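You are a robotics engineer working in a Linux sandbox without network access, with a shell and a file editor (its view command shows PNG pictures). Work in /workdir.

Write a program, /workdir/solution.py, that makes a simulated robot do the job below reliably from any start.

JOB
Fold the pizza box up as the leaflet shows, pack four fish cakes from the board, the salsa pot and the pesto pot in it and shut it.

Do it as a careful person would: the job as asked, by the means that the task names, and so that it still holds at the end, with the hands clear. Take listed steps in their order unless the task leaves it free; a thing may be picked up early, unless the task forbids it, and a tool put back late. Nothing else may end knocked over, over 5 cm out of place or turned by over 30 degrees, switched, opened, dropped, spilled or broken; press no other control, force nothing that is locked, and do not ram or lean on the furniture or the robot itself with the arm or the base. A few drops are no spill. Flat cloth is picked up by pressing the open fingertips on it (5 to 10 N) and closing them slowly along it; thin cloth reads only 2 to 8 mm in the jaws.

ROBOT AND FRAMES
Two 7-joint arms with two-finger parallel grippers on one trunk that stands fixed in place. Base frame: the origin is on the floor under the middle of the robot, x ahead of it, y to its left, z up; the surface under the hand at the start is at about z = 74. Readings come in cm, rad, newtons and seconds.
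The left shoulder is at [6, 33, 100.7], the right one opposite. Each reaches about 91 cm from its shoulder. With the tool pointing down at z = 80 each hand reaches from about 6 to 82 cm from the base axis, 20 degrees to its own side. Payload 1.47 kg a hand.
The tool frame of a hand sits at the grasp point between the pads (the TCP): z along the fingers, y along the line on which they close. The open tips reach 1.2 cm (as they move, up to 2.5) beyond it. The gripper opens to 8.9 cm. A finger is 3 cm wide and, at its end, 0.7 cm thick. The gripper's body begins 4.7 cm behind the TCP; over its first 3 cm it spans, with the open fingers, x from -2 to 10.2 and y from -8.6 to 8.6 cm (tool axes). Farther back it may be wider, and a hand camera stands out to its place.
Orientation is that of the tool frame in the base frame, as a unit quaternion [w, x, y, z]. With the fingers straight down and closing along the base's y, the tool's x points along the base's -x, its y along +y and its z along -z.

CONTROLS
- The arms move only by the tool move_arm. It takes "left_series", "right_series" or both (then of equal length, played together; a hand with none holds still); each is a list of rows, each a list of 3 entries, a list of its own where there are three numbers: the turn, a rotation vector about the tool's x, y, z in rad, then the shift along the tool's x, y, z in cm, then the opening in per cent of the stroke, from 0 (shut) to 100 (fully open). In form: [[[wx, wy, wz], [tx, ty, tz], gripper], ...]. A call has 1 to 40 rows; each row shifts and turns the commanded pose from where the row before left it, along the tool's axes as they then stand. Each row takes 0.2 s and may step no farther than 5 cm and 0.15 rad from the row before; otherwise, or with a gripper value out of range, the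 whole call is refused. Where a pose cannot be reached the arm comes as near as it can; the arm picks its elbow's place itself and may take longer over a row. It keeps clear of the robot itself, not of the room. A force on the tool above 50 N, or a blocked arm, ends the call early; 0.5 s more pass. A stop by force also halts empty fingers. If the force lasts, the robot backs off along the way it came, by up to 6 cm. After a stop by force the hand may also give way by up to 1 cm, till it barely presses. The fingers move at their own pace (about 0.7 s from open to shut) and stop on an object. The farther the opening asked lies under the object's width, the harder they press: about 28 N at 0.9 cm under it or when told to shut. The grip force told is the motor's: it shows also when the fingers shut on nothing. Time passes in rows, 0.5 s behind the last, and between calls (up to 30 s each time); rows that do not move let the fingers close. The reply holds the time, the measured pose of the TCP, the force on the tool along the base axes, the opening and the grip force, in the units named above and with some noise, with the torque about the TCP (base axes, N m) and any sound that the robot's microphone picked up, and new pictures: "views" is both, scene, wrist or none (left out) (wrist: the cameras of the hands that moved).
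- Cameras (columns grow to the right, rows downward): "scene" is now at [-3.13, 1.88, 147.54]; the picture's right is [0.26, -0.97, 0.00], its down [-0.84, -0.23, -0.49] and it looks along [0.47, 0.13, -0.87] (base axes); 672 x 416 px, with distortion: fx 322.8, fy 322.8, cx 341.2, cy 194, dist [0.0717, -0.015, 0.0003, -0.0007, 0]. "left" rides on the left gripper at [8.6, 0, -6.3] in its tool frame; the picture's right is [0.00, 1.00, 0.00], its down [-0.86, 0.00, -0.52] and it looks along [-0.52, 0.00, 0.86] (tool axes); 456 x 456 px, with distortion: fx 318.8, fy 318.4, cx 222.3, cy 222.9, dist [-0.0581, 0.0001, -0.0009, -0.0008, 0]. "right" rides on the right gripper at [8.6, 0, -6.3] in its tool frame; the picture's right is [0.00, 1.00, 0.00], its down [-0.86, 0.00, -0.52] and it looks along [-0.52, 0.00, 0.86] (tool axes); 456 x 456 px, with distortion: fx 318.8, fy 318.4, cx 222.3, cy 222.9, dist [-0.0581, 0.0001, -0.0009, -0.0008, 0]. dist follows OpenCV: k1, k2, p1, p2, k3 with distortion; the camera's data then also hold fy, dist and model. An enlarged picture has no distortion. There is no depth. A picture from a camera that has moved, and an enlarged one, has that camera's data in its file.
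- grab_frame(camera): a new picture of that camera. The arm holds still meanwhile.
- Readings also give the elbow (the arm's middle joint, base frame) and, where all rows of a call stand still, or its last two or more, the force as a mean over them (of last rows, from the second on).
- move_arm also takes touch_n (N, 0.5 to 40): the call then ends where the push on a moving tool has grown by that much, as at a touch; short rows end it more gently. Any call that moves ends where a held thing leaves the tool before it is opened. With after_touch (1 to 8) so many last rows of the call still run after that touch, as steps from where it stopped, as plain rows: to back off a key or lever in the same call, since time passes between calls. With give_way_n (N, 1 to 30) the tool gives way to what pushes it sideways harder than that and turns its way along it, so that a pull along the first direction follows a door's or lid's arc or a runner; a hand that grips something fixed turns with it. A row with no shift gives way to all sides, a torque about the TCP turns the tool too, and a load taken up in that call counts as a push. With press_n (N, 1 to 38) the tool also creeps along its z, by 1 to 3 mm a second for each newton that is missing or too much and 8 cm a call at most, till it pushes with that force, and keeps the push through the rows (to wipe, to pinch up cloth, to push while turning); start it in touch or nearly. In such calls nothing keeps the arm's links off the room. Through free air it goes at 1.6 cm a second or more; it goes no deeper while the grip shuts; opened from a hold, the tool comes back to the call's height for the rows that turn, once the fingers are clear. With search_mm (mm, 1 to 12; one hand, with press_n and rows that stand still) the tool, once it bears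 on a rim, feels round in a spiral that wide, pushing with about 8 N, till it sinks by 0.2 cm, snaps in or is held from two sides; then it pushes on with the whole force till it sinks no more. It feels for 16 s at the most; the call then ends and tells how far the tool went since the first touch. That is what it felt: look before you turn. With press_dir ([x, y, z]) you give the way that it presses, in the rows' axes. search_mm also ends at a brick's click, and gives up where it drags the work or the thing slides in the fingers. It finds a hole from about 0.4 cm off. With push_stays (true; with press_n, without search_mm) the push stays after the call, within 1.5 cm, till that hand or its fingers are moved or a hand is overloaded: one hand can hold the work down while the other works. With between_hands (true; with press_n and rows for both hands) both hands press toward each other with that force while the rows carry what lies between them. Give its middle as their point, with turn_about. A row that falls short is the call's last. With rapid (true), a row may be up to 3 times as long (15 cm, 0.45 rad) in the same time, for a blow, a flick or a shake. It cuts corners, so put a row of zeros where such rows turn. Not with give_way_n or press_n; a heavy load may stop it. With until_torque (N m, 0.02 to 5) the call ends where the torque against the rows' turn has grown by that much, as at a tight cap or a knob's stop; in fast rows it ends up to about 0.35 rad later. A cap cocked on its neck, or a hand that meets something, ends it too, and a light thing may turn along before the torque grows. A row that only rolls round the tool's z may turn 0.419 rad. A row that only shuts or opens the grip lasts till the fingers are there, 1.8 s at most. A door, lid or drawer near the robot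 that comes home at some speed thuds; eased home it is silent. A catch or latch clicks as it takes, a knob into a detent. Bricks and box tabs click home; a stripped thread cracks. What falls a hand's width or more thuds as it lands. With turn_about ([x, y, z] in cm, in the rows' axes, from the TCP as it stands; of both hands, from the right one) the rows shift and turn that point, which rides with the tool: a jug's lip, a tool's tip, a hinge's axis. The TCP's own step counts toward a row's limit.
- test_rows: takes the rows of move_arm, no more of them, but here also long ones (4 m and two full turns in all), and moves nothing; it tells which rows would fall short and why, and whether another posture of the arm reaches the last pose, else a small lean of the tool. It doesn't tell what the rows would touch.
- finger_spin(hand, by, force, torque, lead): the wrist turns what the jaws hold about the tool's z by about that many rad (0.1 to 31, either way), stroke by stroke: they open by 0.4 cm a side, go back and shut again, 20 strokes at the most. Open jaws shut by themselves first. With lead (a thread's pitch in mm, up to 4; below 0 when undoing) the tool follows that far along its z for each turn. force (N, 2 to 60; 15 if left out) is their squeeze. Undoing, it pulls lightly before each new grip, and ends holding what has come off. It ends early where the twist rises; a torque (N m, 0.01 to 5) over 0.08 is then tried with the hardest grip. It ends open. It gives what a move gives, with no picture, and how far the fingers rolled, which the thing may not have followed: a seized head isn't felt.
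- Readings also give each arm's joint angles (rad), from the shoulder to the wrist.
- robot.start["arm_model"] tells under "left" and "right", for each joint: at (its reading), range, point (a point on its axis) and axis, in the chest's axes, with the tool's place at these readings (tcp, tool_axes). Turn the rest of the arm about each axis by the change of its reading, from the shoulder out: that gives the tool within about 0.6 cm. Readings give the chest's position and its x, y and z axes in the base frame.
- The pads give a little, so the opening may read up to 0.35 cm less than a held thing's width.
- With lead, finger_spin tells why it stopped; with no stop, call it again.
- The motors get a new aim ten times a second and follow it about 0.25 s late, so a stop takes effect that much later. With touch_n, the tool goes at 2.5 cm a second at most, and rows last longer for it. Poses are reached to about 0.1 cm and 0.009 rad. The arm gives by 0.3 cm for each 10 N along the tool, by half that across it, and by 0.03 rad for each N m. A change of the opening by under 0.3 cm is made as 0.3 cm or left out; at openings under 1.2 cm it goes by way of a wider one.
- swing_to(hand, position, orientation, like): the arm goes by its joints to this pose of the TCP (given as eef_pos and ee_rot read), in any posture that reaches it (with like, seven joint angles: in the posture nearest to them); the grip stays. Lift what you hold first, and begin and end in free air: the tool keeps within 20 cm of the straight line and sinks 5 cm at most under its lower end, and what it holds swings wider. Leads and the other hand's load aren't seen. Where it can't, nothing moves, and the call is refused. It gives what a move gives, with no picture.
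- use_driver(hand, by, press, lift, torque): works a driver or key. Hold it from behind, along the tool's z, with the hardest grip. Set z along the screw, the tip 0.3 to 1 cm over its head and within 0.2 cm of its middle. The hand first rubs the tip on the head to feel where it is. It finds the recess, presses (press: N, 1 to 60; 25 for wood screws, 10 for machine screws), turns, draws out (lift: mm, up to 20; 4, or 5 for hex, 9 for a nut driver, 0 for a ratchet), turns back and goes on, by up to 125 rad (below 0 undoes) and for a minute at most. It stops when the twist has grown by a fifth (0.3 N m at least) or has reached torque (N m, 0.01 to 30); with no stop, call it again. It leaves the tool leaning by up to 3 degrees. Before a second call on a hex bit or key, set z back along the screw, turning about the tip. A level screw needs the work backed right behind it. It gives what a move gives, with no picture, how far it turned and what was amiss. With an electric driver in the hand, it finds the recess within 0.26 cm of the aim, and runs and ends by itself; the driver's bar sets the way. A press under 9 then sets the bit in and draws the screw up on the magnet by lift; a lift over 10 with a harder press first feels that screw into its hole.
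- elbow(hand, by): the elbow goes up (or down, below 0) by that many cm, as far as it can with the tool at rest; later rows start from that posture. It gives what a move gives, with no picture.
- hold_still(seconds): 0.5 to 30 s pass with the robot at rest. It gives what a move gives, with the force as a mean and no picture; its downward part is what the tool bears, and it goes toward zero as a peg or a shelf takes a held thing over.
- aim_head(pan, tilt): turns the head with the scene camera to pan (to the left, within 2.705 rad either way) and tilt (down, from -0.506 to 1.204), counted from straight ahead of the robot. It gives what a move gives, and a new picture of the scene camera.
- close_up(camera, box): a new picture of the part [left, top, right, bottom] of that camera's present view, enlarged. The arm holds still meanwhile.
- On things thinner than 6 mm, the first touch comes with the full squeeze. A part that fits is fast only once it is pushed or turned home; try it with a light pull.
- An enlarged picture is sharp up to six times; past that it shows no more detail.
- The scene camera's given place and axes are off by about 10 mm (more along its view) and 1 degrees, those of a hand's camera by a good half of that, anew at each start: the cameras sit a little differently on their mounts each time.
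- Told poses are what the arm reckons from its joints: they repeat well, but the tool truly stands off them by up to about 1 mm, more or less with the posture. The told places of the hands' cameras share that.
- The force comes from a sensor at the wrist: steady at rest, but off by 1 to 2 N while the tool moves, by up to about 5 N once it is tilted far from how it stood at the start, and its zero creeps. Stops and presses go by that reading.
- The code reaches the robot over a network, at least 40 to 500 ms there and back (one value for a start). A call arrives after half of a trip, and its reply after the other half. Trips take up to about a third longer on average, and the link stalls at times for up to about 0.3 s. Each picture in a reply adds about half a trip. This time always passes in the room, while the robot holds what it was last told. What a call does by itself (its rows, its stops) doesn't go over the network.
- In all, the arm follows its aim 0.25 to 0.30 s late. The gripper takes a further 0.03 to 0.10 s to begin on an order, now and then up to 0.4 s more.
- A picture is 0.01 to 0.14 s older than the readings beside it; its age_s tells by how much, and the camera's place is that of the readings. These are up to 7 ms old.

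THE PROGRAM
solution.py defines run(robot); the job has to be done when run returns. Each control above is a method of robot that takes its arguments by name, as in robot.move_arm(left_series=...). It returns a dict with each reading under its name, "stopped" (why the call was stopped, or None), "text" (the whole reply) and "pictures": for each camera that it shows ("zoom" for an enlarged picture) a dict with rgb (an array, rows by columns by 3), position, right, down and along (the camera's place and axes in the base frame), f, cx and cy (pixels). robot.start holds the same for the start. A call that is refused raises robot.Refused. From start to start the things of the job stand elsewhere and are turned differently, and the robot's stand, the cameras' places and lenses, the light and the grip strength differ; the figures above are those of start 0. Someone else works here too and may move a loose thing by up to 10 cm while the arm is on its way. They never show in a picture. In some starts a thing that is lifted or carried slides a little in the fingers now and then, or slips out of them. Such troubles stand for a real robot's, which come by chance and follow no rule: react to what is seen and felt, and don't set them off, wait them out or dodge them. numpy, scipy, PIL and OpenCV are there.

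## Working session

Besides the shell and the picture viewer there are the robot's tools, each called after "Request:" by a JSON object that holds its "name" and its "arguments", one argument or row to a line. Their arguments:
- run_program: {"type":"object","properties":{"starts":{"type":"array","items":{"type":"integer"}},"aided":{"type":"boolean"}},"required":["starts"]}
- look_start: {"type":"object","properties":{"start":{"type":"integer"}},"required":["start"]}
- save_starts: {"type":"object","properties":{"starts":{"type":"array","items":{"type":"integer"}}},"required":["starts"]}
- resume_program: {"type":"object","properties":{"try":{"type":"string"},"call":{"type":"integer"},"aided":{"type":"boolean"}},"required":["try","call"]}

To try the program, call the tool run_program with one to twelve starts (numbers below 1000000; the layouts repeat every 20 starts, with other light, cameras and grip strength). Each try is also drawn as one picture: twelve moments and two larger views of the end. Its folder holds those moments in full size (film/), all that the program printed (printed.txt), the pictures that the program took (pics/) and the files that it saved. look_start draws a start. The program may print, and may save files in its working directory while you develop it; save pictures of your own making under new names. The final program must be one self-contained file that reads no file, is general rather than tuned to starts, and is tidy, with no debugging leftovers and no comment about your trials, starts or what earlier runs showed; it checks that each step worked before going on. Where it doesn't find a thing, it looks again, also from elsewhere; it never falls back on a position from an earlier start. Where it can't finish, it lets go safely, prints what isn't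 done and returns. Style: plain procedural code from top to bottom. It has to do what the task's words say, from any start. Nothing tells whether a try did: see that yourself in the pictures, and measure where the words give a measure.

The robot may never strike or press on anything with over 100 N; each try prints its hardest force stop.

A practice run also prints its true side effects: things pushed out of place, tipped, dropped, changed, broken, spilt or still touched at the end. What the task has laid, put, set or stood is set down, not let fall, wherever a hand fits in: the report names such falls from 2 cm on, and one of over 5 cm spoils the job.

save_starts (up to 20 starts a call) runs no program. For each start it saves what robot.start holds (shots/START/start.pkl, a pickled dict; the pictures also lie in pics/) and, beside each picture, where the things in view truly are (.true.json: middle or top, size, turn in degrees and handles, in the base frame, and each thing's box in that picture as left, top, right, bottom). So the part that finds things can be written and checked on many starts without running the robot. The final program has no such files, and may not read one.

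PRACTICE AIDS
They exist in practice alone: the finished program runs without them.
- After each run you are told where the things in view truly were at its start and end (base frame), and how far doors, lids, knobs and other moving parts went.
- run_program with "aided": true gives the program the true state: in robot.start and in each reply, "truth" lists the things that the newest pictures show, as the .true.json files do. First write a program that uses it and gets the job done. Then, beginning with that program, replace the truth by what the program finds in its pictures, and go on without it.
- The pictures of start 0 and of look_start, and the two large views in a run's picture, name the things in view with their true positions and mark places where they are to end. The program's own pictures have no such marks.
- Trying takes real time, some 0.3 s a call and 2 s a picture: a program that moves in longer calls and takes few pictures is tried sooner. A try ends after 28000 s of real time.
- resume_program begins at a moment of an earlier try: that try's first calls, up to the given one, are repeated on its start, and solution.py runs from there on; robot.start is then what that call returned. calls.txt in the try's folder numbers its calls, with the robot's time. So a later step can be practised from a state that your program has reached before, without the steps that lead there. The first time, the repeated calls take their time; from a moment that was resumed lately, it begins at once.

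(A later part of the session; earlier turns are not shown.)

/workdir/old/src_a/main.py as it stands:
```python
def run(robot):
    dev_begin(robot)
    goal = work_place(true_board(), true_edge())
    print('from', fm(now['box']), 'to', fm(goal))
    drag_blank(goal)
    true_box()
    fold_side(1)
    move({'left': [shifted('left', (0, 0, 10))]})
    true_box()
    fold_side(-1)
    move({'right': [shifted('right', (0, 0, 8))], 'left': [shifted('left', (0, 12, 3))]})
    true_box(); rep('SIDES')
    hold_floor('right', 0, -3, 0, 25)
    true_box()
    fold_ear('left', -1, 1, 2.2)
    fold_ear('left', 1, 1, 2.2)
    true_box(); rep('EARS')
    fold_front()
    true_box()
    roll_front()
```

View /workdir/runs/100_start26/film.png

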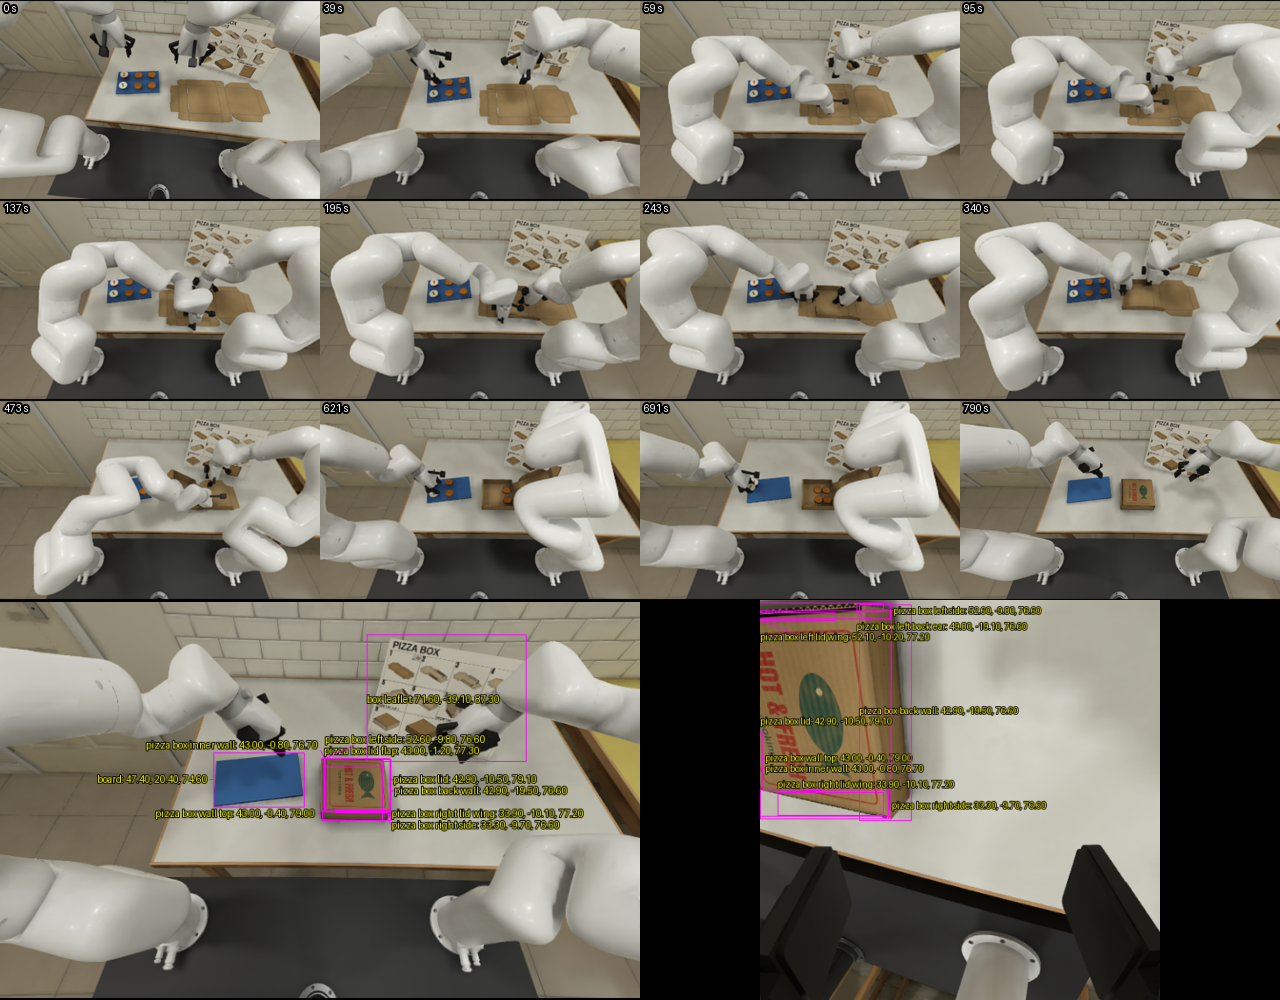

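```bash
cd /workdir && grep -h "shut_lid" runs/088*/brief.txt runs/091*/brief.txt runs/100*/brief.txt | grep fit | sed 's/.*share/share/' | cut -c1-90 | paste - - ; python3 - <<'E'
import glob,re,numpy as np
for d in sorted(glob.glob('runs/088*')+glob.glob('runs/091*')+glob.glob('runs/100*')):
    L=[l for l in open(d+'/brief.txt') if l.startswith('   items')]
    def P(l): return [(k,np.array(p.split(),float)-np.array(e.split(),float)) for k,p,e in re.findall(r'(\w)\[([^\]]*)\] a\S+ e\[([^\]]*)\]',l)]
    first=P(L[0]); out=set()
    for l in L[1:]:
        for k,p in P(l):
            if p[1]>10 and min(np.linalg.norm(p-q) for kk,q in first if kk==k)>1.5: out.add((k,tuple(np.round(p))))
    if out: print(d,out)
E
grep -B3 -A12 "carry.*left the tool" runs/100_start39/brief.txt | cut -c1-170 | grep -v "   fit"
```

```text
share 0.92/124 box[0.06 -0.35 0.45] bw=83(31/33) l=96(7/8)	share 0.98/124 box[-0.03 0.04 -0.36] bw=88(33/33) l=91(6/6)
share 1.00/124 box[0.06 -0.12 -0.40] bw=88(33/33) l=91(6/6)	share 0.89/123 box[-0.03 -0.44 -0.51] bw=83(31/33) l=96(6/7)
share 0.92/124 box[0.05 -0.31 -0.36] bw=84(32/33) l=95(6/6)	share 0.85/155 box[0.07 -0.49 -0.45] bw=82(30/33) l=97(7/8)
share 0.88/126 box[-0.08 -0.37 -0.15] bw=84(32/33) l=95(7/8)	share 0.99/123 box[0.07 0.21 -0.29] bw=87(33/33) l=91(6/6)
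share 0.90/124 box[-0.08 -0.22 0.31] bw=83(31/33) l=95(7/8)	share 1.00/123 box[-0.14 0.17 0.17] bw=88(33/33) l=91(6/6)
share 1.00/125 box[0.02 0.08 0.59] bw=88(33/33) l=91(6/6)	share 1.00/123 box[-0.10 0.08 0.04] bw=88(33/33) l=91(6/6)
share 1.00/124 box[-0.02 -0.03 0.14] bw=88(33/33) l=91(6/6)	share 0.89/122 box[-0.10 -0.43 -0.07] bw=83(31/33) l=96(9/9)
share 0.87/127 box[-0.13 -0.56 0.38] bw=83(31/33) l=96(7/7)	share 0.90/123 box[0.01 -0.40 -0.14] bw=85(33/33) l=94(4/4)
share 1.00/123 box[-0.02 -0.04 0.15] bw=88(33/33) l=91(4/4)	share 1.00/123 box[-0.02 0.09 0.47] bw=88(33/33) l=91(5/5)
runs/091_start32 {('f', (np.float64(5.0), np.float64(15.0)))}
runs/091_start34 {('p', (np.float64(10.0), np.float64(31.0))), ('p', (np.float64(9.0), np.float64(30.0))), ('p', (np.float64(10.0), np.float64(30.0)))}
326 t667 grip_force:1048<take:1060 L[9.4 36.3 1.8] F[-0.4 -0.2 1.0] w5.0 g27.4 R[9.2 -29.3 24.3] F[-0.1 0.6 0.1] w3.5 g0.1 
328 t669 carry:1072<pack_item:1114 L[7.9 33.0 5.1] F[-0.3 0.2 1.0] w4.8 g0.2 
  ! 328 carry:1072<pack_item:1114 stopped in row 6 (left hand): the held thing left the tool; the commanded pose is now the measured one
329 t670 grip_force:1048<carry:1074 L[7.9 33.0 5.1] F[-0.3 0.1 0.9] w4.8 g0.1 R[9.2 -29.3 24.3] F[-0.0 0.6 0.1] w3.5 g0.1 
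330 t672 grip_force:1048<carry:1074 L[7.9 33.0 5.1] F[-0.3 0.1 0.9] w4.8 g0.0 R[9.2 -29.3 24.3] F[-0.0 0.5 0.1] w3.5 g0.0 
331 t673 pack_item:1117<pack:1141 L[7.9 33.0 5.2] F[-0.3 0.1 0.9] w5.6 g0.1 
332 t674 rise:297<pack_item:1118 L[7.8 33.0 7.0] F[-0.3 -0.3 0.9] w5.6 g0.0 
333 t676 stand_back:1012<pack:1143 L[-0.1 42.0 22.0] F[-0.6 -0.1 0.7] w6.5 g0.1 
   items 335 f[3.2 -5.7] a19.4 e[-0.55 0.03] f[-4.1 -5.6] a19.4 e[-0.42 0.11] f[-4.1 -0.3] a19.4 e[-0.45 -0.05] f[3.3 4.9] a19.4 e[-0.57 -0.04] s[3.2 -0.4] a1.8 e[-0.40 -
336 t680 look_down:992<pack_item:1081 L[7.9 40.4 6.9] F[0.4 -0.1 0.5] w6.5 g0.0 
   items 337 p[9.7 36.6] a2.2 e[0.17 0.13]
338 t681 look_down:992<pack_item:1081 L[9.6 41.7 6.9] F[-0.1 0.1 1.0] w6.5 g0.0 
   items 339 p[9.6 36.6] a2.2 e[0.12 0.07]
340 t683 take:1054<pack_item:1103 L[9.6 36.5 6.7] F[-0.5 -0.1 0.7] w6.5 g0.0 
```

```bash
cd /workdir && ls && wc -l src/*.py && cat build.py
```

```text
__pycache__
armdist.py
att.py
b.sh
base.py
build.py
c.sh
col.py
e1.py
fake.py
grip.py
hold4.py
ikfit.py
kin.py
lay.py
lib.py
mont.py
off.py
old
ov.py
pics
r.sh
reach.py
runs
s4.sh
shots
solution.py
src
st.sh
start0
sum.py
swv.py
t1.py
t_ear.py
v4.py
vt.py
vt2.py
vt3.py
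x.py
x1.py
x2.py
x3.py
x4.py
x5.py
  305 src/core.py
  127 src/dev.py
  341 src/fold.py
  129 src/lid.py
   31 src/main.py
  182 src/pack.py
  317 src/vision.py
 1432 total
"""build.py [final] | [stop=N] [from=RUN:STEP] [extra=file]"""
import sys,glob,base64,pickle,py_compile
a=dict(x.split('=') if '=' in x else (x,1) for x in sys.argv[1:])
s=''.join(open('src/%s.py'%n).read() for n in 'core vision fold pack lid main'.split())
if 'final' not in a:
    st=''
    if 'from' in a:
        rs,k=a['from'].split(':'); B=[]
        for r in rs.split(','):
            d=(glob.glob('runs/%s'%r) or sorted(glob.glob('runs/%s*'%r)))[-1]; b=open('%s/state%s.pkl'%(d,k),'rb').read()
            B.append(base64.b64encode(b).decode()); print('resume',d,'call',pickle.loads(b)[0])
        st+='RESUME, FIRST = %r, %s\n'%(B,k)
    if 'at' in a: st+='AT = %s\n'%a['at']
    if 'stop' in a: st+='STOP = %s\n'%a['stop']
    if 'extra' in a: st+=open(a['extra']).read()
    s+=open('src/dev.py').read().replace('#SETTINGS',st)
open('solution.py','w').write(s); py_compile.compile('solution.py',doraise=True)
```

```bash
cd /workdir && cat src/core.py src/main.py
```

```text
import contextlib
import re

import cv2
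import numpy as np
from scipy.optimize import least_squares
from scipy.spatial.transform import Rotation

HANDS = ('left', 'right')
STROKE = 8.89                       # the jaws' full opening
FINGER = 3.2                        # a finger's width
SHOULDER = {'left': (6.0, 33.0), 'right': (6.0, -33.0)}
CHEST = 100.7                       # the shoulders' height
GIVE = np.array([0.05, 0.05, 0.035])   # cm by which an arm yields to each newton
OWN = {'left': 1, 'right': -1}      # the side (in y) on which each arm stands

# The box frame has its origin on the table under the middle of the box's floor,
# Y toward the front wall (the robot's left) and X toward the far side wall.
HALF = 9.65                         # middle of the floor to the creases round it
WALL = 4.85                         # height of a wall
CARD = 0.3
BOARD = 1.2                         # the board's thickness
CAKE = 'fish cake'
CONTENTS = [CAKE] * 4 + ['salsa pot', 'pesto pot']

now = {}                            # the robot, its last reply, the commanded poses, the box frame


class Trouble(Exception):
    """A step did not work, and trying again has not helped."""


class OutOfReach(Trouble):
    """An arm fell well short of a pose."""


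class Blocked(Trouble):
    """An arm was stopped by what it pushed on."""


# ---------------------------------------------------------------- frames and poses

def vec(*values):
    return np.array(values, float)


def turn(axis, degrees):
    return Rotation.from_euler(axis, degrees, degrees=True).as_matrix()


def cos(degrees):
    return np.cos(np.radians(degrees))


def sin(degrees):
    return np.sin(np.radians(degrees))


def wrap(degrees, period=360):
    return (degrees + period / 2) % period - period / 2


def set_box(x, y, yaw):
    now['box'] = vec(x, y, yaw)


def to_world(points, box=None):
    x, y, yaw = now['box'] if box is None else box
    return np.asarray(points, float) @ turn('z', yaw).T + vec(x, y, now['table'])


def to_box(points, box=None):
    x, y, yaw = now['box'] if box is None else box
    return (np.asarray(points, float) - vec(x, y, now['table'])) @ turn('z', yaw)


def tool(camera, lean_x=0, lean_y=0):
    """Fingers down, the hand camera toward the bearing `camera`, the wrist leaning toward +X and +Y."""
    return turn('y', lean_x) @ turn('x', -lean_y) @ turn('z', camera) @ np.diag([1.0, -1.0, -1.0])


def facing(hand, lean_x=0, lean=0):
    """Jaws across the box, the camera toward the lid, the wrist leaning toward the arm's own side."""
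    return tool(-90, lean_x, lean * OWN[hand])


def tip_depth(width):
    """How far the fingertips stand beyond the TCP at this opening."""
    return 1.2 + 5.5 * (np.sqrt(1 - (width / 11 - 0.16) ** 2) - 0.7615)


def tip_offset(axes, width, finger):
    """Tool coordinates of the lowest point of the pad that lies toward `finger` (None: between the pads)."""
    side = 0 if finger is None else np.sign(axes[:, 1] @ np.asarray(finger, float))
    return vec(0, side * width / 2, tip_depth(width))


def at(point, axes, width=0.0, finger=None, rear=0, box=None):
    """The waypoint that puts the end of a pad at `point`; all given in the box frame.

    With `rear` the wrist leans back from the camera by that angle, and a corner of the pad takes its end's place."""
    offset = tip_offset(axes, width, finger)
    axes = turn('z', (now['box'] if box is None else box)[2]) @ axes
    leant = axes @ turn('y', rear)
    return to_world(point, box) - FINGER / 2 * sin(rear) * axes[:, 2] - leant @ offset, leant, width


def least_rear(hand, *waypoints, least=0, reach=62.5):
    """The least `rear` that keeps the wrist within `reach` of the shoulder at these waypoints."""
    def stretch(position, axes):
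        arm = vec(*SHOULDER[hand], CHEST) - position + 24.7 * axes[:, 2]
        return np.hypot(np.linalg.norm(np.cross(arm, axes[:, 2])) - 7.6, arm @ axes[:, 2])

    for rear in range(least, 45, 3):
        if all(stretch(position, axes @ turn('y', rear)) < reach for position, axes, _ in waypoints):
            return rear
    return 45


def other(hand):
    return 'left' if hand == 'right' else 'right'


def measured(hand):
    w, x, y, z = now['reply'][hand + '_ee_rot']
    return np.array(now['reply'][hand + '_eef_pos'], float), Rotation.from_quat([x, y, z, w]).as_matrix()


def opening(hand):
    return now['reply'][hand + '_grip_width']


def tip(hand):
    """The point between the ends of the pads, in the box frame."""
    position, axes = measured(hand)
    return to_box(position + axes[:, 2] * tip_depth(min(opening(hand), STROKE)))


def beyond(hand, waypoint):
    """How far a hand stands from a waypoint, along the box's axes."""
    return to_box(measured(hand)[0]) - to_box(waypoint[0])


def force(hand):
    """The force on a hand, along the box's axes."""
    reply = now['reply']
    return turn('z', -now['box'][2]) @ np.array(reply.get(hand + '_mean force', reply[hand + '_contact_force']))


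def shifted(hand, by, width=None):
    """The commanded pose of a hand, shifted along the box's axes."""
    position, axes, held = now[hand]
    return position + turn('z', now['box'][2]) @ np.asarray(by, float), axes, held if width is None else width


# ---------------------------------------------------------------- moving the arms

def call(control, **arguments):
    reply = getattr(now['robot'], control)(**arguments)
    if 'left_eef_pos' in reply:
        now['reply'] = reply
    now['clicks'] += sum(line.count('click') for line in reply['text'].splitlines() if line.startswith('heard'))
    return reply


def take_measured(hand):
    now[hand] = (*measured(hand), now[hand][2])


def stations(start, waypoints, step, swing):
    """The poses, one for each row, that lead from `start` through the waypoints."""
    poses = []
    for (position, axes, width), (new_position, new_axes, new_width) in zip([start] + waypoints, waypoints):
        rotation = Rotation.from_matrix(axes.T @ new_axes).as_rotvec()
        shift = new_position - position
        count = int(np.ceil(max(1, np.linalg.norm(shift) / step, np.linalg.norm(rotation) / swing) - 1e-6))
        poses += [(position + shift * t, axes @ Rotation.from_rotvec(rotation * t).as_matrix(),
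                   width + (new_width - width) * t) for t in np.arange(1, count + 1) / count]
    return poses


def rows_of(start, poses):
    return [[Rotation.from_matrix(axes.T @ new_axes).as_rotvec().tolist(),
             (axes.T @ (new_position - position)).tolist(), float(np.clip(width / STROKE * 100, 0, 100))]
            for (position, axes, _), (new_position, new_axes, width) in zip([start] + poses, poses)]


def move(ways, step=4.0, swing=0.14, settle=0, carrying=False, **options):
    """Takes each hand in `ways` through its waypoints. False if a touch, or the loss of a load, ended the way."""
    jolts = 0
    for _ in range(30):
        if not ways:
            return True
        poses = {hand: stations(now[hand], way, step, swing) for hand, way in ways.items()}
        count = max(len(series) for series in poses.values()) + settle
        poses = {hand: series + series[-1:] * (count - len(series)) for hand, series in poses.items()}
        done, settle = min(count, 40), 0
        reply = call('move_arm', **{hand + '_series': rows_of(now[hand], series[:done])
                                    for hand, series in poses.items()}, **options)
        for hand, series in poses.items():
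            now[hand] = series[done - 1]
        short = re.search(r'\(row (\d+): ([^;]*); short by ([\d.]+) cm', reply['text'])
        if reply['stopped']:
            still = {hand: now[hand] for hand in HANDS if hand not in ways}
            for hand in HANDS:
                take_measured(hand)
            jolted = not jolts and any(f'({hand} hand)' in reply['stopped'] for hand in still)
            slipped, jolts = 'left the tool' in reply['stopped'], jolts + jolted
            if not (slipped or jolted or 'touch_n' in options):
                raise Blocked(reply['stopped'])
            # A stop also takes the push out of a hand that stood still.
            move({hand: [pose] for hand, pose in still.items() if np.linalg.norm(pose[0] - now[hand][0]) > 0.3},
                 step=0.5, settle=1)
            if carrying or not (slipped or jolted):
                return False
            row = re.search(r'row (\d+)', reply['stopped'])
            done = min(int(row.group(1)) if row else done, count - 1)
        elif short:
            done = int(short.group(1))
            for hand, series in poses.items():
                now[hand] = series[done - 1]
                if hand + ' hand out of reach' in reply['text']:
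                    take_measured(hand)
            if float(short.group(3)) > 1.2:
                raise OutOfReach(short.group(2))
        ways = {hand: series[done:] for hand, series in poses.items() if done < count}
    raise Blocked('a move was stopped again and again')


def bear(wanted, within=2.5, tries=5):
    """Shifts hands that touch something until the force on each is as wanted (None: any, along that axis)."""
    gain, before = dict.fromkeys(wanted, 1.0), {}
    for attempt in range(tries + 1):
        excess = {hand: np.nan_to_num(force(hand) - np.array(newtons, float)) for hand, newtons in wanted.items()}
        if all(np.linalg.norm(newtons) < within for newtons in excess.values()):
            return True
        for hand, last in before.items():
            if np.linalg.norm(last) > within:
                gain[hand] = np.clip(gain[hand] / max(1 - excess[hand] @ last / (last @ last), 0.3), 0.7, 1.8)
        before, poses = excess, {hand: [now[hand]] for hand in HANDS}
        try:
            move({hand: [shifted(hand, newtons * GIVE * gain[hand])] for hand, newtons in excess.items() if attempt < tries},
                 step=0.5, settle=2)
        except Blocked:
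            move(poses, step=0.5, settle=2)
            break
    return False


def travel(goals, again=True, **options):
    """Takes the hands straight to their goals together, each wrist rolling the way that its joint allows."""
    def bearing(vector):
        return np.degrees(np.arctan2(vector[1], vector[0]))

    def lean_and_roll(axes):
        axis = np.cross((0, 0, -1), axes[:, 2])
        lean = axis / max(np.linalg.norm(axis), 1e-9) * np.arccos(np.clip(-axes[2, 2], -1, 1))
        return lean, bearing(Rotation.from_rotvec(-lean).apply(axes[:, 0]))

    plans, count = {}, 1
    for hand, (position, axes, width) in goals.items():
        (lean, roll), (new_lean, new_roll) = lean_and_roll(now[hand][1]), lean_and_roll(axes)
        swept = wrap(bearing(position[:2] - SHOULDER[hand]) - bearing(now[hand][0][:2] - SHOULDER[hand]))
        joint = OWN[hand] * np.degrees(now['reply'][hand + '_joint angles'][6])
        by = wrap(joint + new_roll - roll - swept) - joint + swept
        plans[hand] = lean, new_lean, roll, by
        turned = np.radians(abs(by)) + np.linalg.norm(new_lean - lean)
        count = max(count, int(turned / 0.145) + 1, int(np.linalg.norm(position - now[hand][0]) / 4.5) + 1)
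    ways = {hand: [(now[hand][0] + (goals[hand][0] - now[hand][0]) * t,
                    Rotation.from_rotvec(lean + (new_lean - lean) * t).as_matrix() @ tool(roll + by * t),
                    goals[hand][2]) for t in np.arange(1, count + 1) / count]
            for hand, (lean, new_lean, roll, by) in plans.items()}
    try:
        move(ways, step=4.9, swing=0.149, **options)
    except OutOfReach:
        if not again:
            raise
        for hand in goals:
            unwind(hand)
        travel(goals, False, **options)


def unwind(hand, out=0.0):
    """Gives an arm whose hand is in free air a plain posture, with the elbow up or by `out` rad to the outside."""
    position, axes, _ = now[hand]
    joints, arm = now['reply'][hand + '_joint angles'], position[:2] - SHOULDER[hand]
    like = [-OWN[hand] * np.arctan2(arm[1], arm[0]) - out, 0.3 + out / 2, out, joints[3], 0, 1.2, joints[6]]
    if abs(joints[2] - out) > 0.35:
        with contextlib.suppress(now['robot'].Refused):
            call('swing_to', hand=hand, position=position.tolist(), like=[float(angle) for angle in like],
                 orientation=np.roll(Rotation.from_matrix(axes).as_quat(), 1).tolist())


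def rise(height, *hands):
    """Takes the hands straight up until their fingertips are at least `height` over the table."""
    ways = {hand: [shifted(hand, (0, 0, height - tip(hand)[2]))] for hand in hands if tip(hand)[2] < height - 0.5}
    move(ways, step=4.9)


def begin(robot):
    now.update(robot=robot, reply=robot.start, table=74.0, box=vec(0, 0, 0), folds={}, clicks=0, white={},
               mounts={camera: np.zeros(6) for camera in HANDS + ('scene',)})
    for hand in HANDS:
        now[hand] = (*measured(hand), min(opening(hand), STROKE))



# ---------------------------------------------------------------- the job

STEPS = [('lay the blank out', lay_out), ('fold the side walls up', fold_sides), ('fold the front ears in', fold_front_ears),
         ('fold the front wall up', fold_front_wall), ('roll the inner wall into its slots', roll_inner_wall),
         ('fold the back ears in', fold_back_ears), ('fold the back wall up', fold_back_wall),
         ('fold the wings and the flap in', fold_wings_and_flap), ('pack the box', pack), ('shut the box', shut_lid)]


def let_go():
    """Opens whatever grips and takes both hands up and apart, clear of the work."""
    try:
        for hand in HANDS:
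            take_measured(hand)
        move({hand: [(*now[hand][:2], min(opening(hand) + 1.2, STROKE))] * 3 for hand in HANDS})
        move({hand: [shifted(hand, (0, 0, 6)), shifted(hand, (0, 10 * OWN[hand], 16))] for hand in HANDS}, step=2)
    except (Trouble, now['robot'].Refused) as trouble:
        print(f'The hands could not be raised: {trouble}')


def run(robot):
    begin(robot)
    for number, (_, step) in enumerate(STEPS):
        try:
            step()
        except (Trouble, robot.Refused) as trouble:
            let_go()
            print(f'Stopped: {trouble}. Not done:', '; '.join(words for words, _ in STEPS[number:]))
            return
    print('The box is folded, packed and shut.')
```

```bash
cd /workdir && cat src/vision.py
```

```text
# ---------------------------------------------------------------- the box as a model

def ear(side, end):
    return f"{SIDES[side]} {'front' if end > 0 else 'back'} ear"


def panel_list():
    """For each panel: the panel that it hangs on, a point of its crease, its outward direction and its corners."""
    def across(*corners):
        return list(corners) + [(-x, y) for x, y in corners[::-1]]

    panels = {
        'floor': (None, (0, -HALF), (0, 1), across((HALF, -HALF), (HALF, HALF))),
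        'front wall': ('floor', (0, HALF), (0, 1), across((9.7, HALF), (9.7, 14.5))),
        'wall top': ('front wall', (0, 14.5), (0, 1), across((9.35, 14.5), (9.35, 15.1))),
        'inner wall': ('wall top', (0, 15.1), (0, 1), across((9.33, 15.1), (9.07, 19.65))),
        'back wall': ('floor', (0, -HALF), (0, -1), across((HALF, -14.5), (HALF, -HALF))),
        'lid': ('back wall', (0, -14.5), (0, -1), across((9.3, -32.85), (9.3, -14.5))),
        'flap': ('lid', (0, -32.85), (0, -1), across((7.55, -36.85), (8.75, -32.85)))}
    for side, name in SIDES.items():
        def mirrored(*corners):
            return [(side * x, y) for x, y in corners]

        panels[name + ' side'] = ('floor', (side * HALF, 0), (side, 0),
                                  mirrored((HALF, -9.35), (14.45, -9.35), (14.45, 9.35), (HALF, 9.35)))
        panels[ear(side, 1)] = (name + ' side', (0, 9.35), (0, 1),
                                mirrored((9.9, 9.35), (14.25, 9.35), (14.25, 13.3), (13.3, 15.25), (9.9, 15.25)))
        panels[ear(side, -1)] = (name + ' side', (0, -9.35), (0, -1),
                                 mirrored((9.9, -14.95), (13.3, -14.95), (14.25, -12.95), (14.25, -9.35), (9.9, -9.35)))
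        panels[name + ' tab'] = ('inner wall', (0, 19.6), (0, 1), mirrored((3.6, 19.6), (7.2, 19.6), (7.2, 19.93), (3.6, 19.93)))
        panels[name + ' wing'] = ('lid', (side * 9.22, 0), (side, 0),
                                  mirrored((9.22, -32.15), (13.22, -30.6), (13.22, -19.45), (11.9, -17), (10.5, -15.55),
                                           (9.22, -15.05)))
    return panels


def edge_samples():
    """Points along all edges of the panels' two faces: panel, the two corners' numbers and the share between them."""
    samples, first = [], 0
    for panel, (_, _, _, corners) in enumerate(PANELS.values()):
        for face in range(2):
            for i, corner in enumerate(corners):
                j = (i + 1) % len(corners)
                count = int(np.linalg.norm(np.subtract(corners[j], corner)) / 0.7)
                samples += [(panel, first + i, first + j, (k + 1) / (count + 1)) for k in range(count)]
            first += len(corners)
    return np.array(samples)


SIDES = {1: 'far', -1: 'near'}
LOCKED = ('front wall', 'wall top', 'inner wall', 'far side', 'near side', 'far front ear', 'near front ear')
PANELS = panel_list()
SAMPLES = edge_samples()


def slabs(folds):
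    """The corners of each panel in the box frame. `folds` gives the creases' angles; 'floor' tips the tray up."""
    frames, result = {None: (np.eye(3), np.zeros(3))}, []
    for name, (parent, crease, outward, corners) in PANELS.items():
        crease = vec(*crease, CARD / 2)
        bend = cv2.Rodrigues(vec(outward[1], -outward[0], 0) * np.radians(folds.get(name, 0)))[0]
        if name == 'back wall' and 'floor' in folds:
            parent = None
        axes, origin = frames[parent]
        axes, origin = frames[name] = axes @ bend, axes @ (crease - bend @ crease) + origin
        result.append(np.array([(x, y, z) for z in (0, CARD) for x, y in corners]) @ axes.T + origin)
    return result


def sample_points(corners, samples):
    share = samples[:, 3:]
    return corners[samples[:, 1].astype(int)] * (1 - share) + corners[samples[:, 2].astype(int)] * share


# ---------------------------------------------------------------- pictures

def view_of(picture, camera):
    """A picture without distortion or colour cast, with its camera's pose and the place of the arms in it."""
    matrix = np.array([[picture['f'], 0, picture['cx']], [0, picture.get('fy', picture['f']), picture['cy']], [0, 0, 1]])
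    rgb = np.ascontiguousarray(picture['rgb'])
    if picture.get('dist') is not None:
        rgb = cv2.undistort(rgb, matrix, np.array(picture['dist'], float))
    rgb = rgb.astype(np.float32) + 2
    smooth = cv2.GaussianBlur(rgb, (0, 0), 1)
    if camera not in now['white']:
        low, high = np.percentile(smooth[..., 2], (75, 92))
        now['white'][camera] = np.median(smooth[(smooth[..., 2] >= low) & (smooth[..., 2] <= high)], axis=0)
    rgb, smooth = rgb / now['white'][camera], np.log(smooth / now['white'][camera])
    view = dict(camera=camera, matrix=matrix, size=rgb.shape[1::-1], rgb=rgb, light=np.exp(smooth.max(axis=2)),
                warm=smooth[..., 0] - smooth[..., 2], red=smooth[..., 0] - smooth[..., 1],
                position=np.array(picture['position'], float),
                axes=np.array([picture['right'], picture['down'], picture['along']], float).T,
                carrier=np.eye(3) if camera == 'scene' else measured(camera)[1])
    view['hidden'] = arm_mask(view)
    return view


def lens(view, mount=None):
    """The camera's true place and axes. `mount` is the shift and turn by which it sits off its given pose."""
    mount = now['mounts'][view['camera']] if mount is None else mount
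    return (view['position'] + view['carrier'] @ mount[:3],
            cv2.Rodrigues(view['carrier'] @ np.radians(mount[3:]))[0] @ view['axes'])


def project(view, points, mount=None):
    """Pixels of points in the base frame, and how many pixels a cm takes there."""
    position, axes = lens(view, mount)
    seen = (np.asarray(points, float) - position) @ axes
    depth = np.maximum(seen[..., 2], 0.5)
    return seen[..., :2] / depth[..., None] * np.diag(view['matrix'])[:2] + view['matrix'][:2, 2], view['matrix'][0, 0] / depth


def on_level(view, pixels, height):
    """Where the rays through these pixels meet the level `height` over the table."""
    position, axes = lens(view)
    rays = np.concatenate([pixels, np.ones_like(pixels[..., :1])], axis=-1) @ np.linalg.inv(view['matrix']).T @ axes.T
    return position + rays * (now['table'] + height - position[2]) / np.minimum(rays[..., 2:], -1e-3)


def pick(image, pixels):
    """The image's values at these pixels, 0 outside."""
    grid = np.asarray(pixels, np.float32).reshape(len(pixels), -1, 2)
    return cv2.remap(image, grid, None, cv2.INTER_LINEAR).reshape(np.shape(pixels)[:-1] + image.shape[2:])


def from_above(view, image, middle, reach, cell, height=0.0):
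    """The image laid out on the level `height` round `middle`, rows along y, and the place of each of its cells."""
    steps = np.arange(-reach, reach, cell)
    grid = np.stack([*np.meshgrid(middle[0] + steps, middle[1] + steps),
                     np.full((len(steps),) * 2, now['table'] + height)], axis=-1)
    return pick(image.astype(np.float32), project(view, grid)[0]), grid[..., :2]


def arm_mask(view):
    """The part of a picture that the arms may hide."""
    mask = np.zeros(view['warm'].shape, np.float32)
    for hand in HANDS:
        position, axes = measured(hand)
        half = min(opening(hand), STROKE) / 2
        chains = [[((0, side * (half + 0.3), 1.5), 1.8), ((0, side * (half + 1), -2), 2), ((0, side * (4 + 0.7 * half), -5), 2.4),
                   ((0, side * 2.5, -9), 3.8)] for side in (1, -1)]
        if hand != view['camera']:
            chains += [[((0, 0, -10), 5), ((0, 0, -27), 6)], [((-4, 0, -10), 2.5), ((9, 0, -7.5), 2.8)]]
        chains = [[(position + axes @ point, radius) for point, radius in chain] for chain in chains]
        if hand != view['camera']:
            elbow = np.array(now['reply'][hand + '_elbow'], float)
            inward = OWN[hand] * turn('z', -OWN[hand] * np.degrees(now['reply'][hand + '_joint angles'][0])) @ vec(0, -5, 0)
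            chains.append([(position - 25 * axes[:, 2], 8), (elbow, 8), (vec(*SHOULDER[hand], CHEST + 2) + inward, 8.7)])
        for chain in chains:
            for (start, radius), (end, end_radius) in zip(chain, chain[1:]):
                pixels, scales = project(view, np.linspace(start, end, 12))
                for pixel, scale, size in zip(pixels, scales, np.linspace(radius, end_radius, 12)):
                    if scale < view['matrix'][0, 0] / 4:
                        cv2.circle(mask, (int(pixel[0]), int(pixel[1])), int(size * scale), 1, -1)
    return mask


def snap(camera):
    return view_of(call('grab_frame', camera=camera)['pictures'][camera], camera)


def enlarged(points, margin):
    """An enlarged picture from the scene camera that takes in these points."""
    pixels, scales = project(now['scene'], points)
    low = np.maximum(pixels.min(axis=0) - margin * scales.mean(), 0)
    high = np.minimum(pixels.max(axis=0) + margin * scales.mean(), now['scene']['size'])
    reply = call('close_up', camera='scene', box=[int(value) for value in (*low, *high)])
    return view_of(reply['pictures']['zoom'], 'scene')


# ---------------------------------------------------------------- finding the box

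def rough_box(view, folds, near, reach, turns):
    """The place within `reach` cm and `turns` degrees of `near` where the model best covers the brown of the card."""
    cell, half = 0.5, 48
    card = (view['warm'] > 0.3) & (view['red'] < 0.38) & (view['light'] > 0.2)
    brown = from_above(view, (card - 0.5) * (1 - view['hidden']), near, half + reach, cell)[0]
    parts, found = slabs(folds), []
    for yaw in near[2] + np.arange(-turns, turns + 1, 3):
        shape = np.zeros((int(2 * half / cell),) * 2, np.float32)
        for corners in parts:
            shadow = on_level(view, project(view, to_world(corners, (*near[:2], yaw)))[0], 0)
            cv2.fillConvexPoly(shape, cv2.convexHull(np.round((shadow[:, :2] - near[:2] + half) / cell).astype(np.int32)), 1)
        template = 2 * shape - cv2.dilate(shape, np.ones((11, 11), np.uint8))
        _, score, _, (column, row) = cv2.minMaxLoc(cv2.matchTemplate(brown, template, cv2.TM_CCORR))
        found.append((score, near[0] - reach + column * cell, near[1] - reach + row * cell, yaw))
    return vec(*max(found)[1:])


def match_outline(view, folds, box, mount, reach):
    """For the visible points of the model's outline: their samples, normals, scales and the card's edge near each."""
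    parts = slabs(folds)
    corners, scales = project(view, to_world(np.concatenate(parts), box), mount)
    shape = np.zeros(np.multiply(view['warm'].shape, 4), np.uint8)
    for part in np.split(corners, np.cumsum([len(part) for part in parts])[:-1]):
        cv2.fillConvexPoly(shape, cv2.convexHull(np.round(np.clip(part, -4000, 4000) * 64).astype(np.int32)), 1, shift=4)
    pixels, scale = project(view, to_world(sample_points(np.concatenate(parts), SAMPLES), box), mount)
    along = corners[SAMPLES[:, 2].astype(int)] - corners[SAMPLES[:, 1].astype(int)]
    normals = along[:, ::-1] * (1, -1) / (np.linalg.norm(along, axis=1, keepdims=True) + 1e-9)
    normals *= np.where(pick(shape, 4 * (pixels + 0.6 * normals)) > 0, -1, 1)[:, None]

    def across(image, offsets, zoom=1):
        return pick(image, zoom * (pixels[:, None] + normals[:, None] * np.asarray(offsets)[..., None]))

    free = 1 - view['hidden']
    keep = (across(shape, (0.5, 2, 4, 6), 4).max(axis=1) == 0) & (across(shape, (-1, -2.5), 4).min(axis=1) > 0)
    keep &= across(free, (-4, 0, 4)).min(axis=1) > 0.99
    keep &= on_level(view, pixels + 4 * normals, 0)[:, 0] > now.get('edge', 0) + 0.3
    pixels, normals, scale = pixels[keep], normals[keep], scale[keep]
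    if not keep.any():
        return SAMPLES[keep], normals, scale, pixels
    offsets = np.arange(-60, 60.1, 0.5)
    offsets = offsets[np.abs(offsets) < reach * scale.max() + 1.5]
    blue = np.ascontiguousarray(view['rgb'][..., 2])
    rise = across(blue, offsets + 1) - across(blue, offsets - 1)
    rise *= (across(view['warm'], offsets + 3.5) < 0.24) & (np.abs(offsets) < reach * scale[:, None] + 1.5)
    rise *= np.maximum(across(view['warm'], offsets - 3), across(view['warm'], offsets - 5)) > 0.28
    weight = np.maximum(rise - 0.6 * rise.max(axis=1, keepdims=True), 0)
    weight *= np.abs(offsets - offsets[rise.argmax(axis=1)][:, None]) < 2.1
    offset = np.where(rise.max(axis=1) > 0.07, weight @ offsets / (weight.sum(axis=1) + 1e-9), np.nan)
    return SAMPLES[keep], normals, scale, pixels + normals * offset[:, None]


def fit_box(views, folds, box, loose=(), cameras=()):
    """Fits the box's place, the `loose` creases and the `cameras`' mounts to the card's outline in the views.

    Returns the place, the creases, the mounts and, for each panel, whether each visible point lies on the outline."""
    def unpack(values):
        mounts = dict(now['mounts'], **dict(zip(cameras, values[3 + len(loose):].reshape(-1, 6))))
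        return values[:3], dict(folds, **dict(zip(loose, values[3:]))), mounts

    def misses(values):
        place, angles, mounts = unpack(values)
        corners = to_world(np.concatenate(slabs(angles)), place)
        return np.concatenate([
            np.sum((project(view, sample_points(corners, samples), mounts[view['camera']])[0] - edges) * normals, axis=1) / scale
            for view, (samples, normals, scale, edges) in zip(views, matches)])

    prior = np.concatenate([box, [folds.get(name, 0) for name in loose], np.zeros(6 * len(cameras))])
    spread = np.concatenate([(3, 3, 8), [6] * len(loose), [0.7] * 6 * len(cameras)])
    values = np.concatenate([prior[:3 + len(loose)]] + [now['mounts'][camera] for camera in cameras])
    for reach in (2.0, 1.2, 0.6, 0.3):
        place, angles, mounts = unpack(values)
        matches = [match_outline(view, angles, place, mounts[view['camera']], reach) for view in views]
        values = least_squares(lambda v: np.append(np.nan_to_num(misses(v)), 0.03 * (v - prior) / spread), values,
                               loss='cauchy', f_scale=reach / 4, x_scale=spread, max_nfev=12).x
    hits = np.abs(np.nan_to_num(misses(values), nan=9)) < 0.22
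    panels = np.concatenate([match[0][:, 0] for match in matches])
    return (*unpack(values), {name: hits[panels == number] for number, name in enumerate(PANELS)})


def share(hits, *names):
    """Which part of the visible outline of these panels (of all, if none is named) lies where the model has it."""
    chosen = np.concatenate([hits[name] for name in names or PANELS])
    return chosen.sum() / max(len(chosen), 5 if names else 40)


def look():
    """Finds the box anew in an enlarged picture. Returns its creases as measured, and how each panel fits."""
    folds = now['folds']
    loose = [name for name in folds if name not in LOCKED or 'inner wall' not in folds]
    for attempt in range(3):
        views = [enlarged(to_world(np.concatenate(slabs(folds))), 14 if attempt else 3)]
        near = rough_box(views[0], folds, now['box'], 13, 36) if attempt else now['box']
        views += [snap(hand) for hand in HANDS if attempt == 2]
        box, angles, _, hits = fit_box(views, folds, near, loose)
        if share(hits) > 0.7:
            set_box(*box)
            return angles, hits
    raise Trouble('the box is not seen as it should be')


# ---------------------------------------------------------------- finding the other things

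def find_board(view):
    """The corners of the blue board, or None."""
    blue, grid = from_above(view, view['warm'] < -0.45, (50, 10), 50, 0.25, BOARD)
    contours = cv2.findContours((blue > 0.5).astype(np.uint8), cv2.RETR_EXTERNAL, cv2.CHAIN_APPROX_SIMPLE)[0]
    hulls = [cv2.convexHull(grid[contour[:, 0, 1], contour[:, 0, 0]].astype(np.float32)) for contour in contours]
    hull = max(hulls, key=cv2.contourArea, default=None)
    if hull is not None and cv2.contourArea(hull) > 380:
        return cv2.boxPoints(cv2.minAreaRect(hull))


def find_table_edge(view):
    """The x of the wooden strip along the table's near edge, or None."""
    cell = 0.25
    warm, grid = from_above(view, np.where(view['hidden'] > 0, np.nan, view['warm']), (50, -5), 40, cell)
    bare = np.roll(np.abs(warm) < 0.17, -8, axis=1) & np.roll(np.abs(warm) < 0.17, -30, axis=1)
    strip = ((warm > 0.3) & bare)[:, :140].sum(axis=0) * cell
    if strip.max() > 10:
        return grid[0, np.flatnonzero(strip > strip.max() / 2)[-1], 0]


def find_items(view, middle, reach):
    """The kind, the place and the area of colour of each fish cake and pot within `reach` of `middle`."""
    cell, green, items = max(0.08, reach / 200), view['warm'] - view['red'], []
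    colours = ((CAKE, (view['red'] > 0.38) & (green > 0.5) & (view['light'] > 0.2), 2.3, 12),
               ('salsa pot', (view['red'] > 0.3) & (green < 0.2), 3.2, 0.4),
               ('pesto pot', (view['red'] < 0) & (green > 0.1) & (green - 3 * view['red'] > 0.28), 3.2, 0.4))
    disc = cv2.getStructuringElement(cv2.MORPH_ELLIPSE, (int(2.6 / cell) * 2 + 1,) * 2) * cell ** 2
    for kind, colour, height, least in colours:
        top, grid = from_above(view, colour & (view['light'] > 0.13) & (view['hidden'] == 0), middle, reach, cell, height)
        for _, place, _ in items:
            top[np.linalg.norm(grid - place, axis=2) < 3.3] = 0
        for _ in range(CONTENTS.count(kind)):
            _, area, _, (column, row) = cv2.minMaxLoc(cv2.filter2D(top, -1, disc, borderType=cv2.BORDER_CONSTANT))
            if area < least:
                break
            place = grid[row, column]
            for _ in range(4):
                weight = top * (np.linalg.norm(grid - place, axis=2) < 2.8)
                place = np.tensordot(weight, grid, 2) / weight.sum()
            top[weight > 0] = 0
            items.append((kind, place, area))
    return items
```

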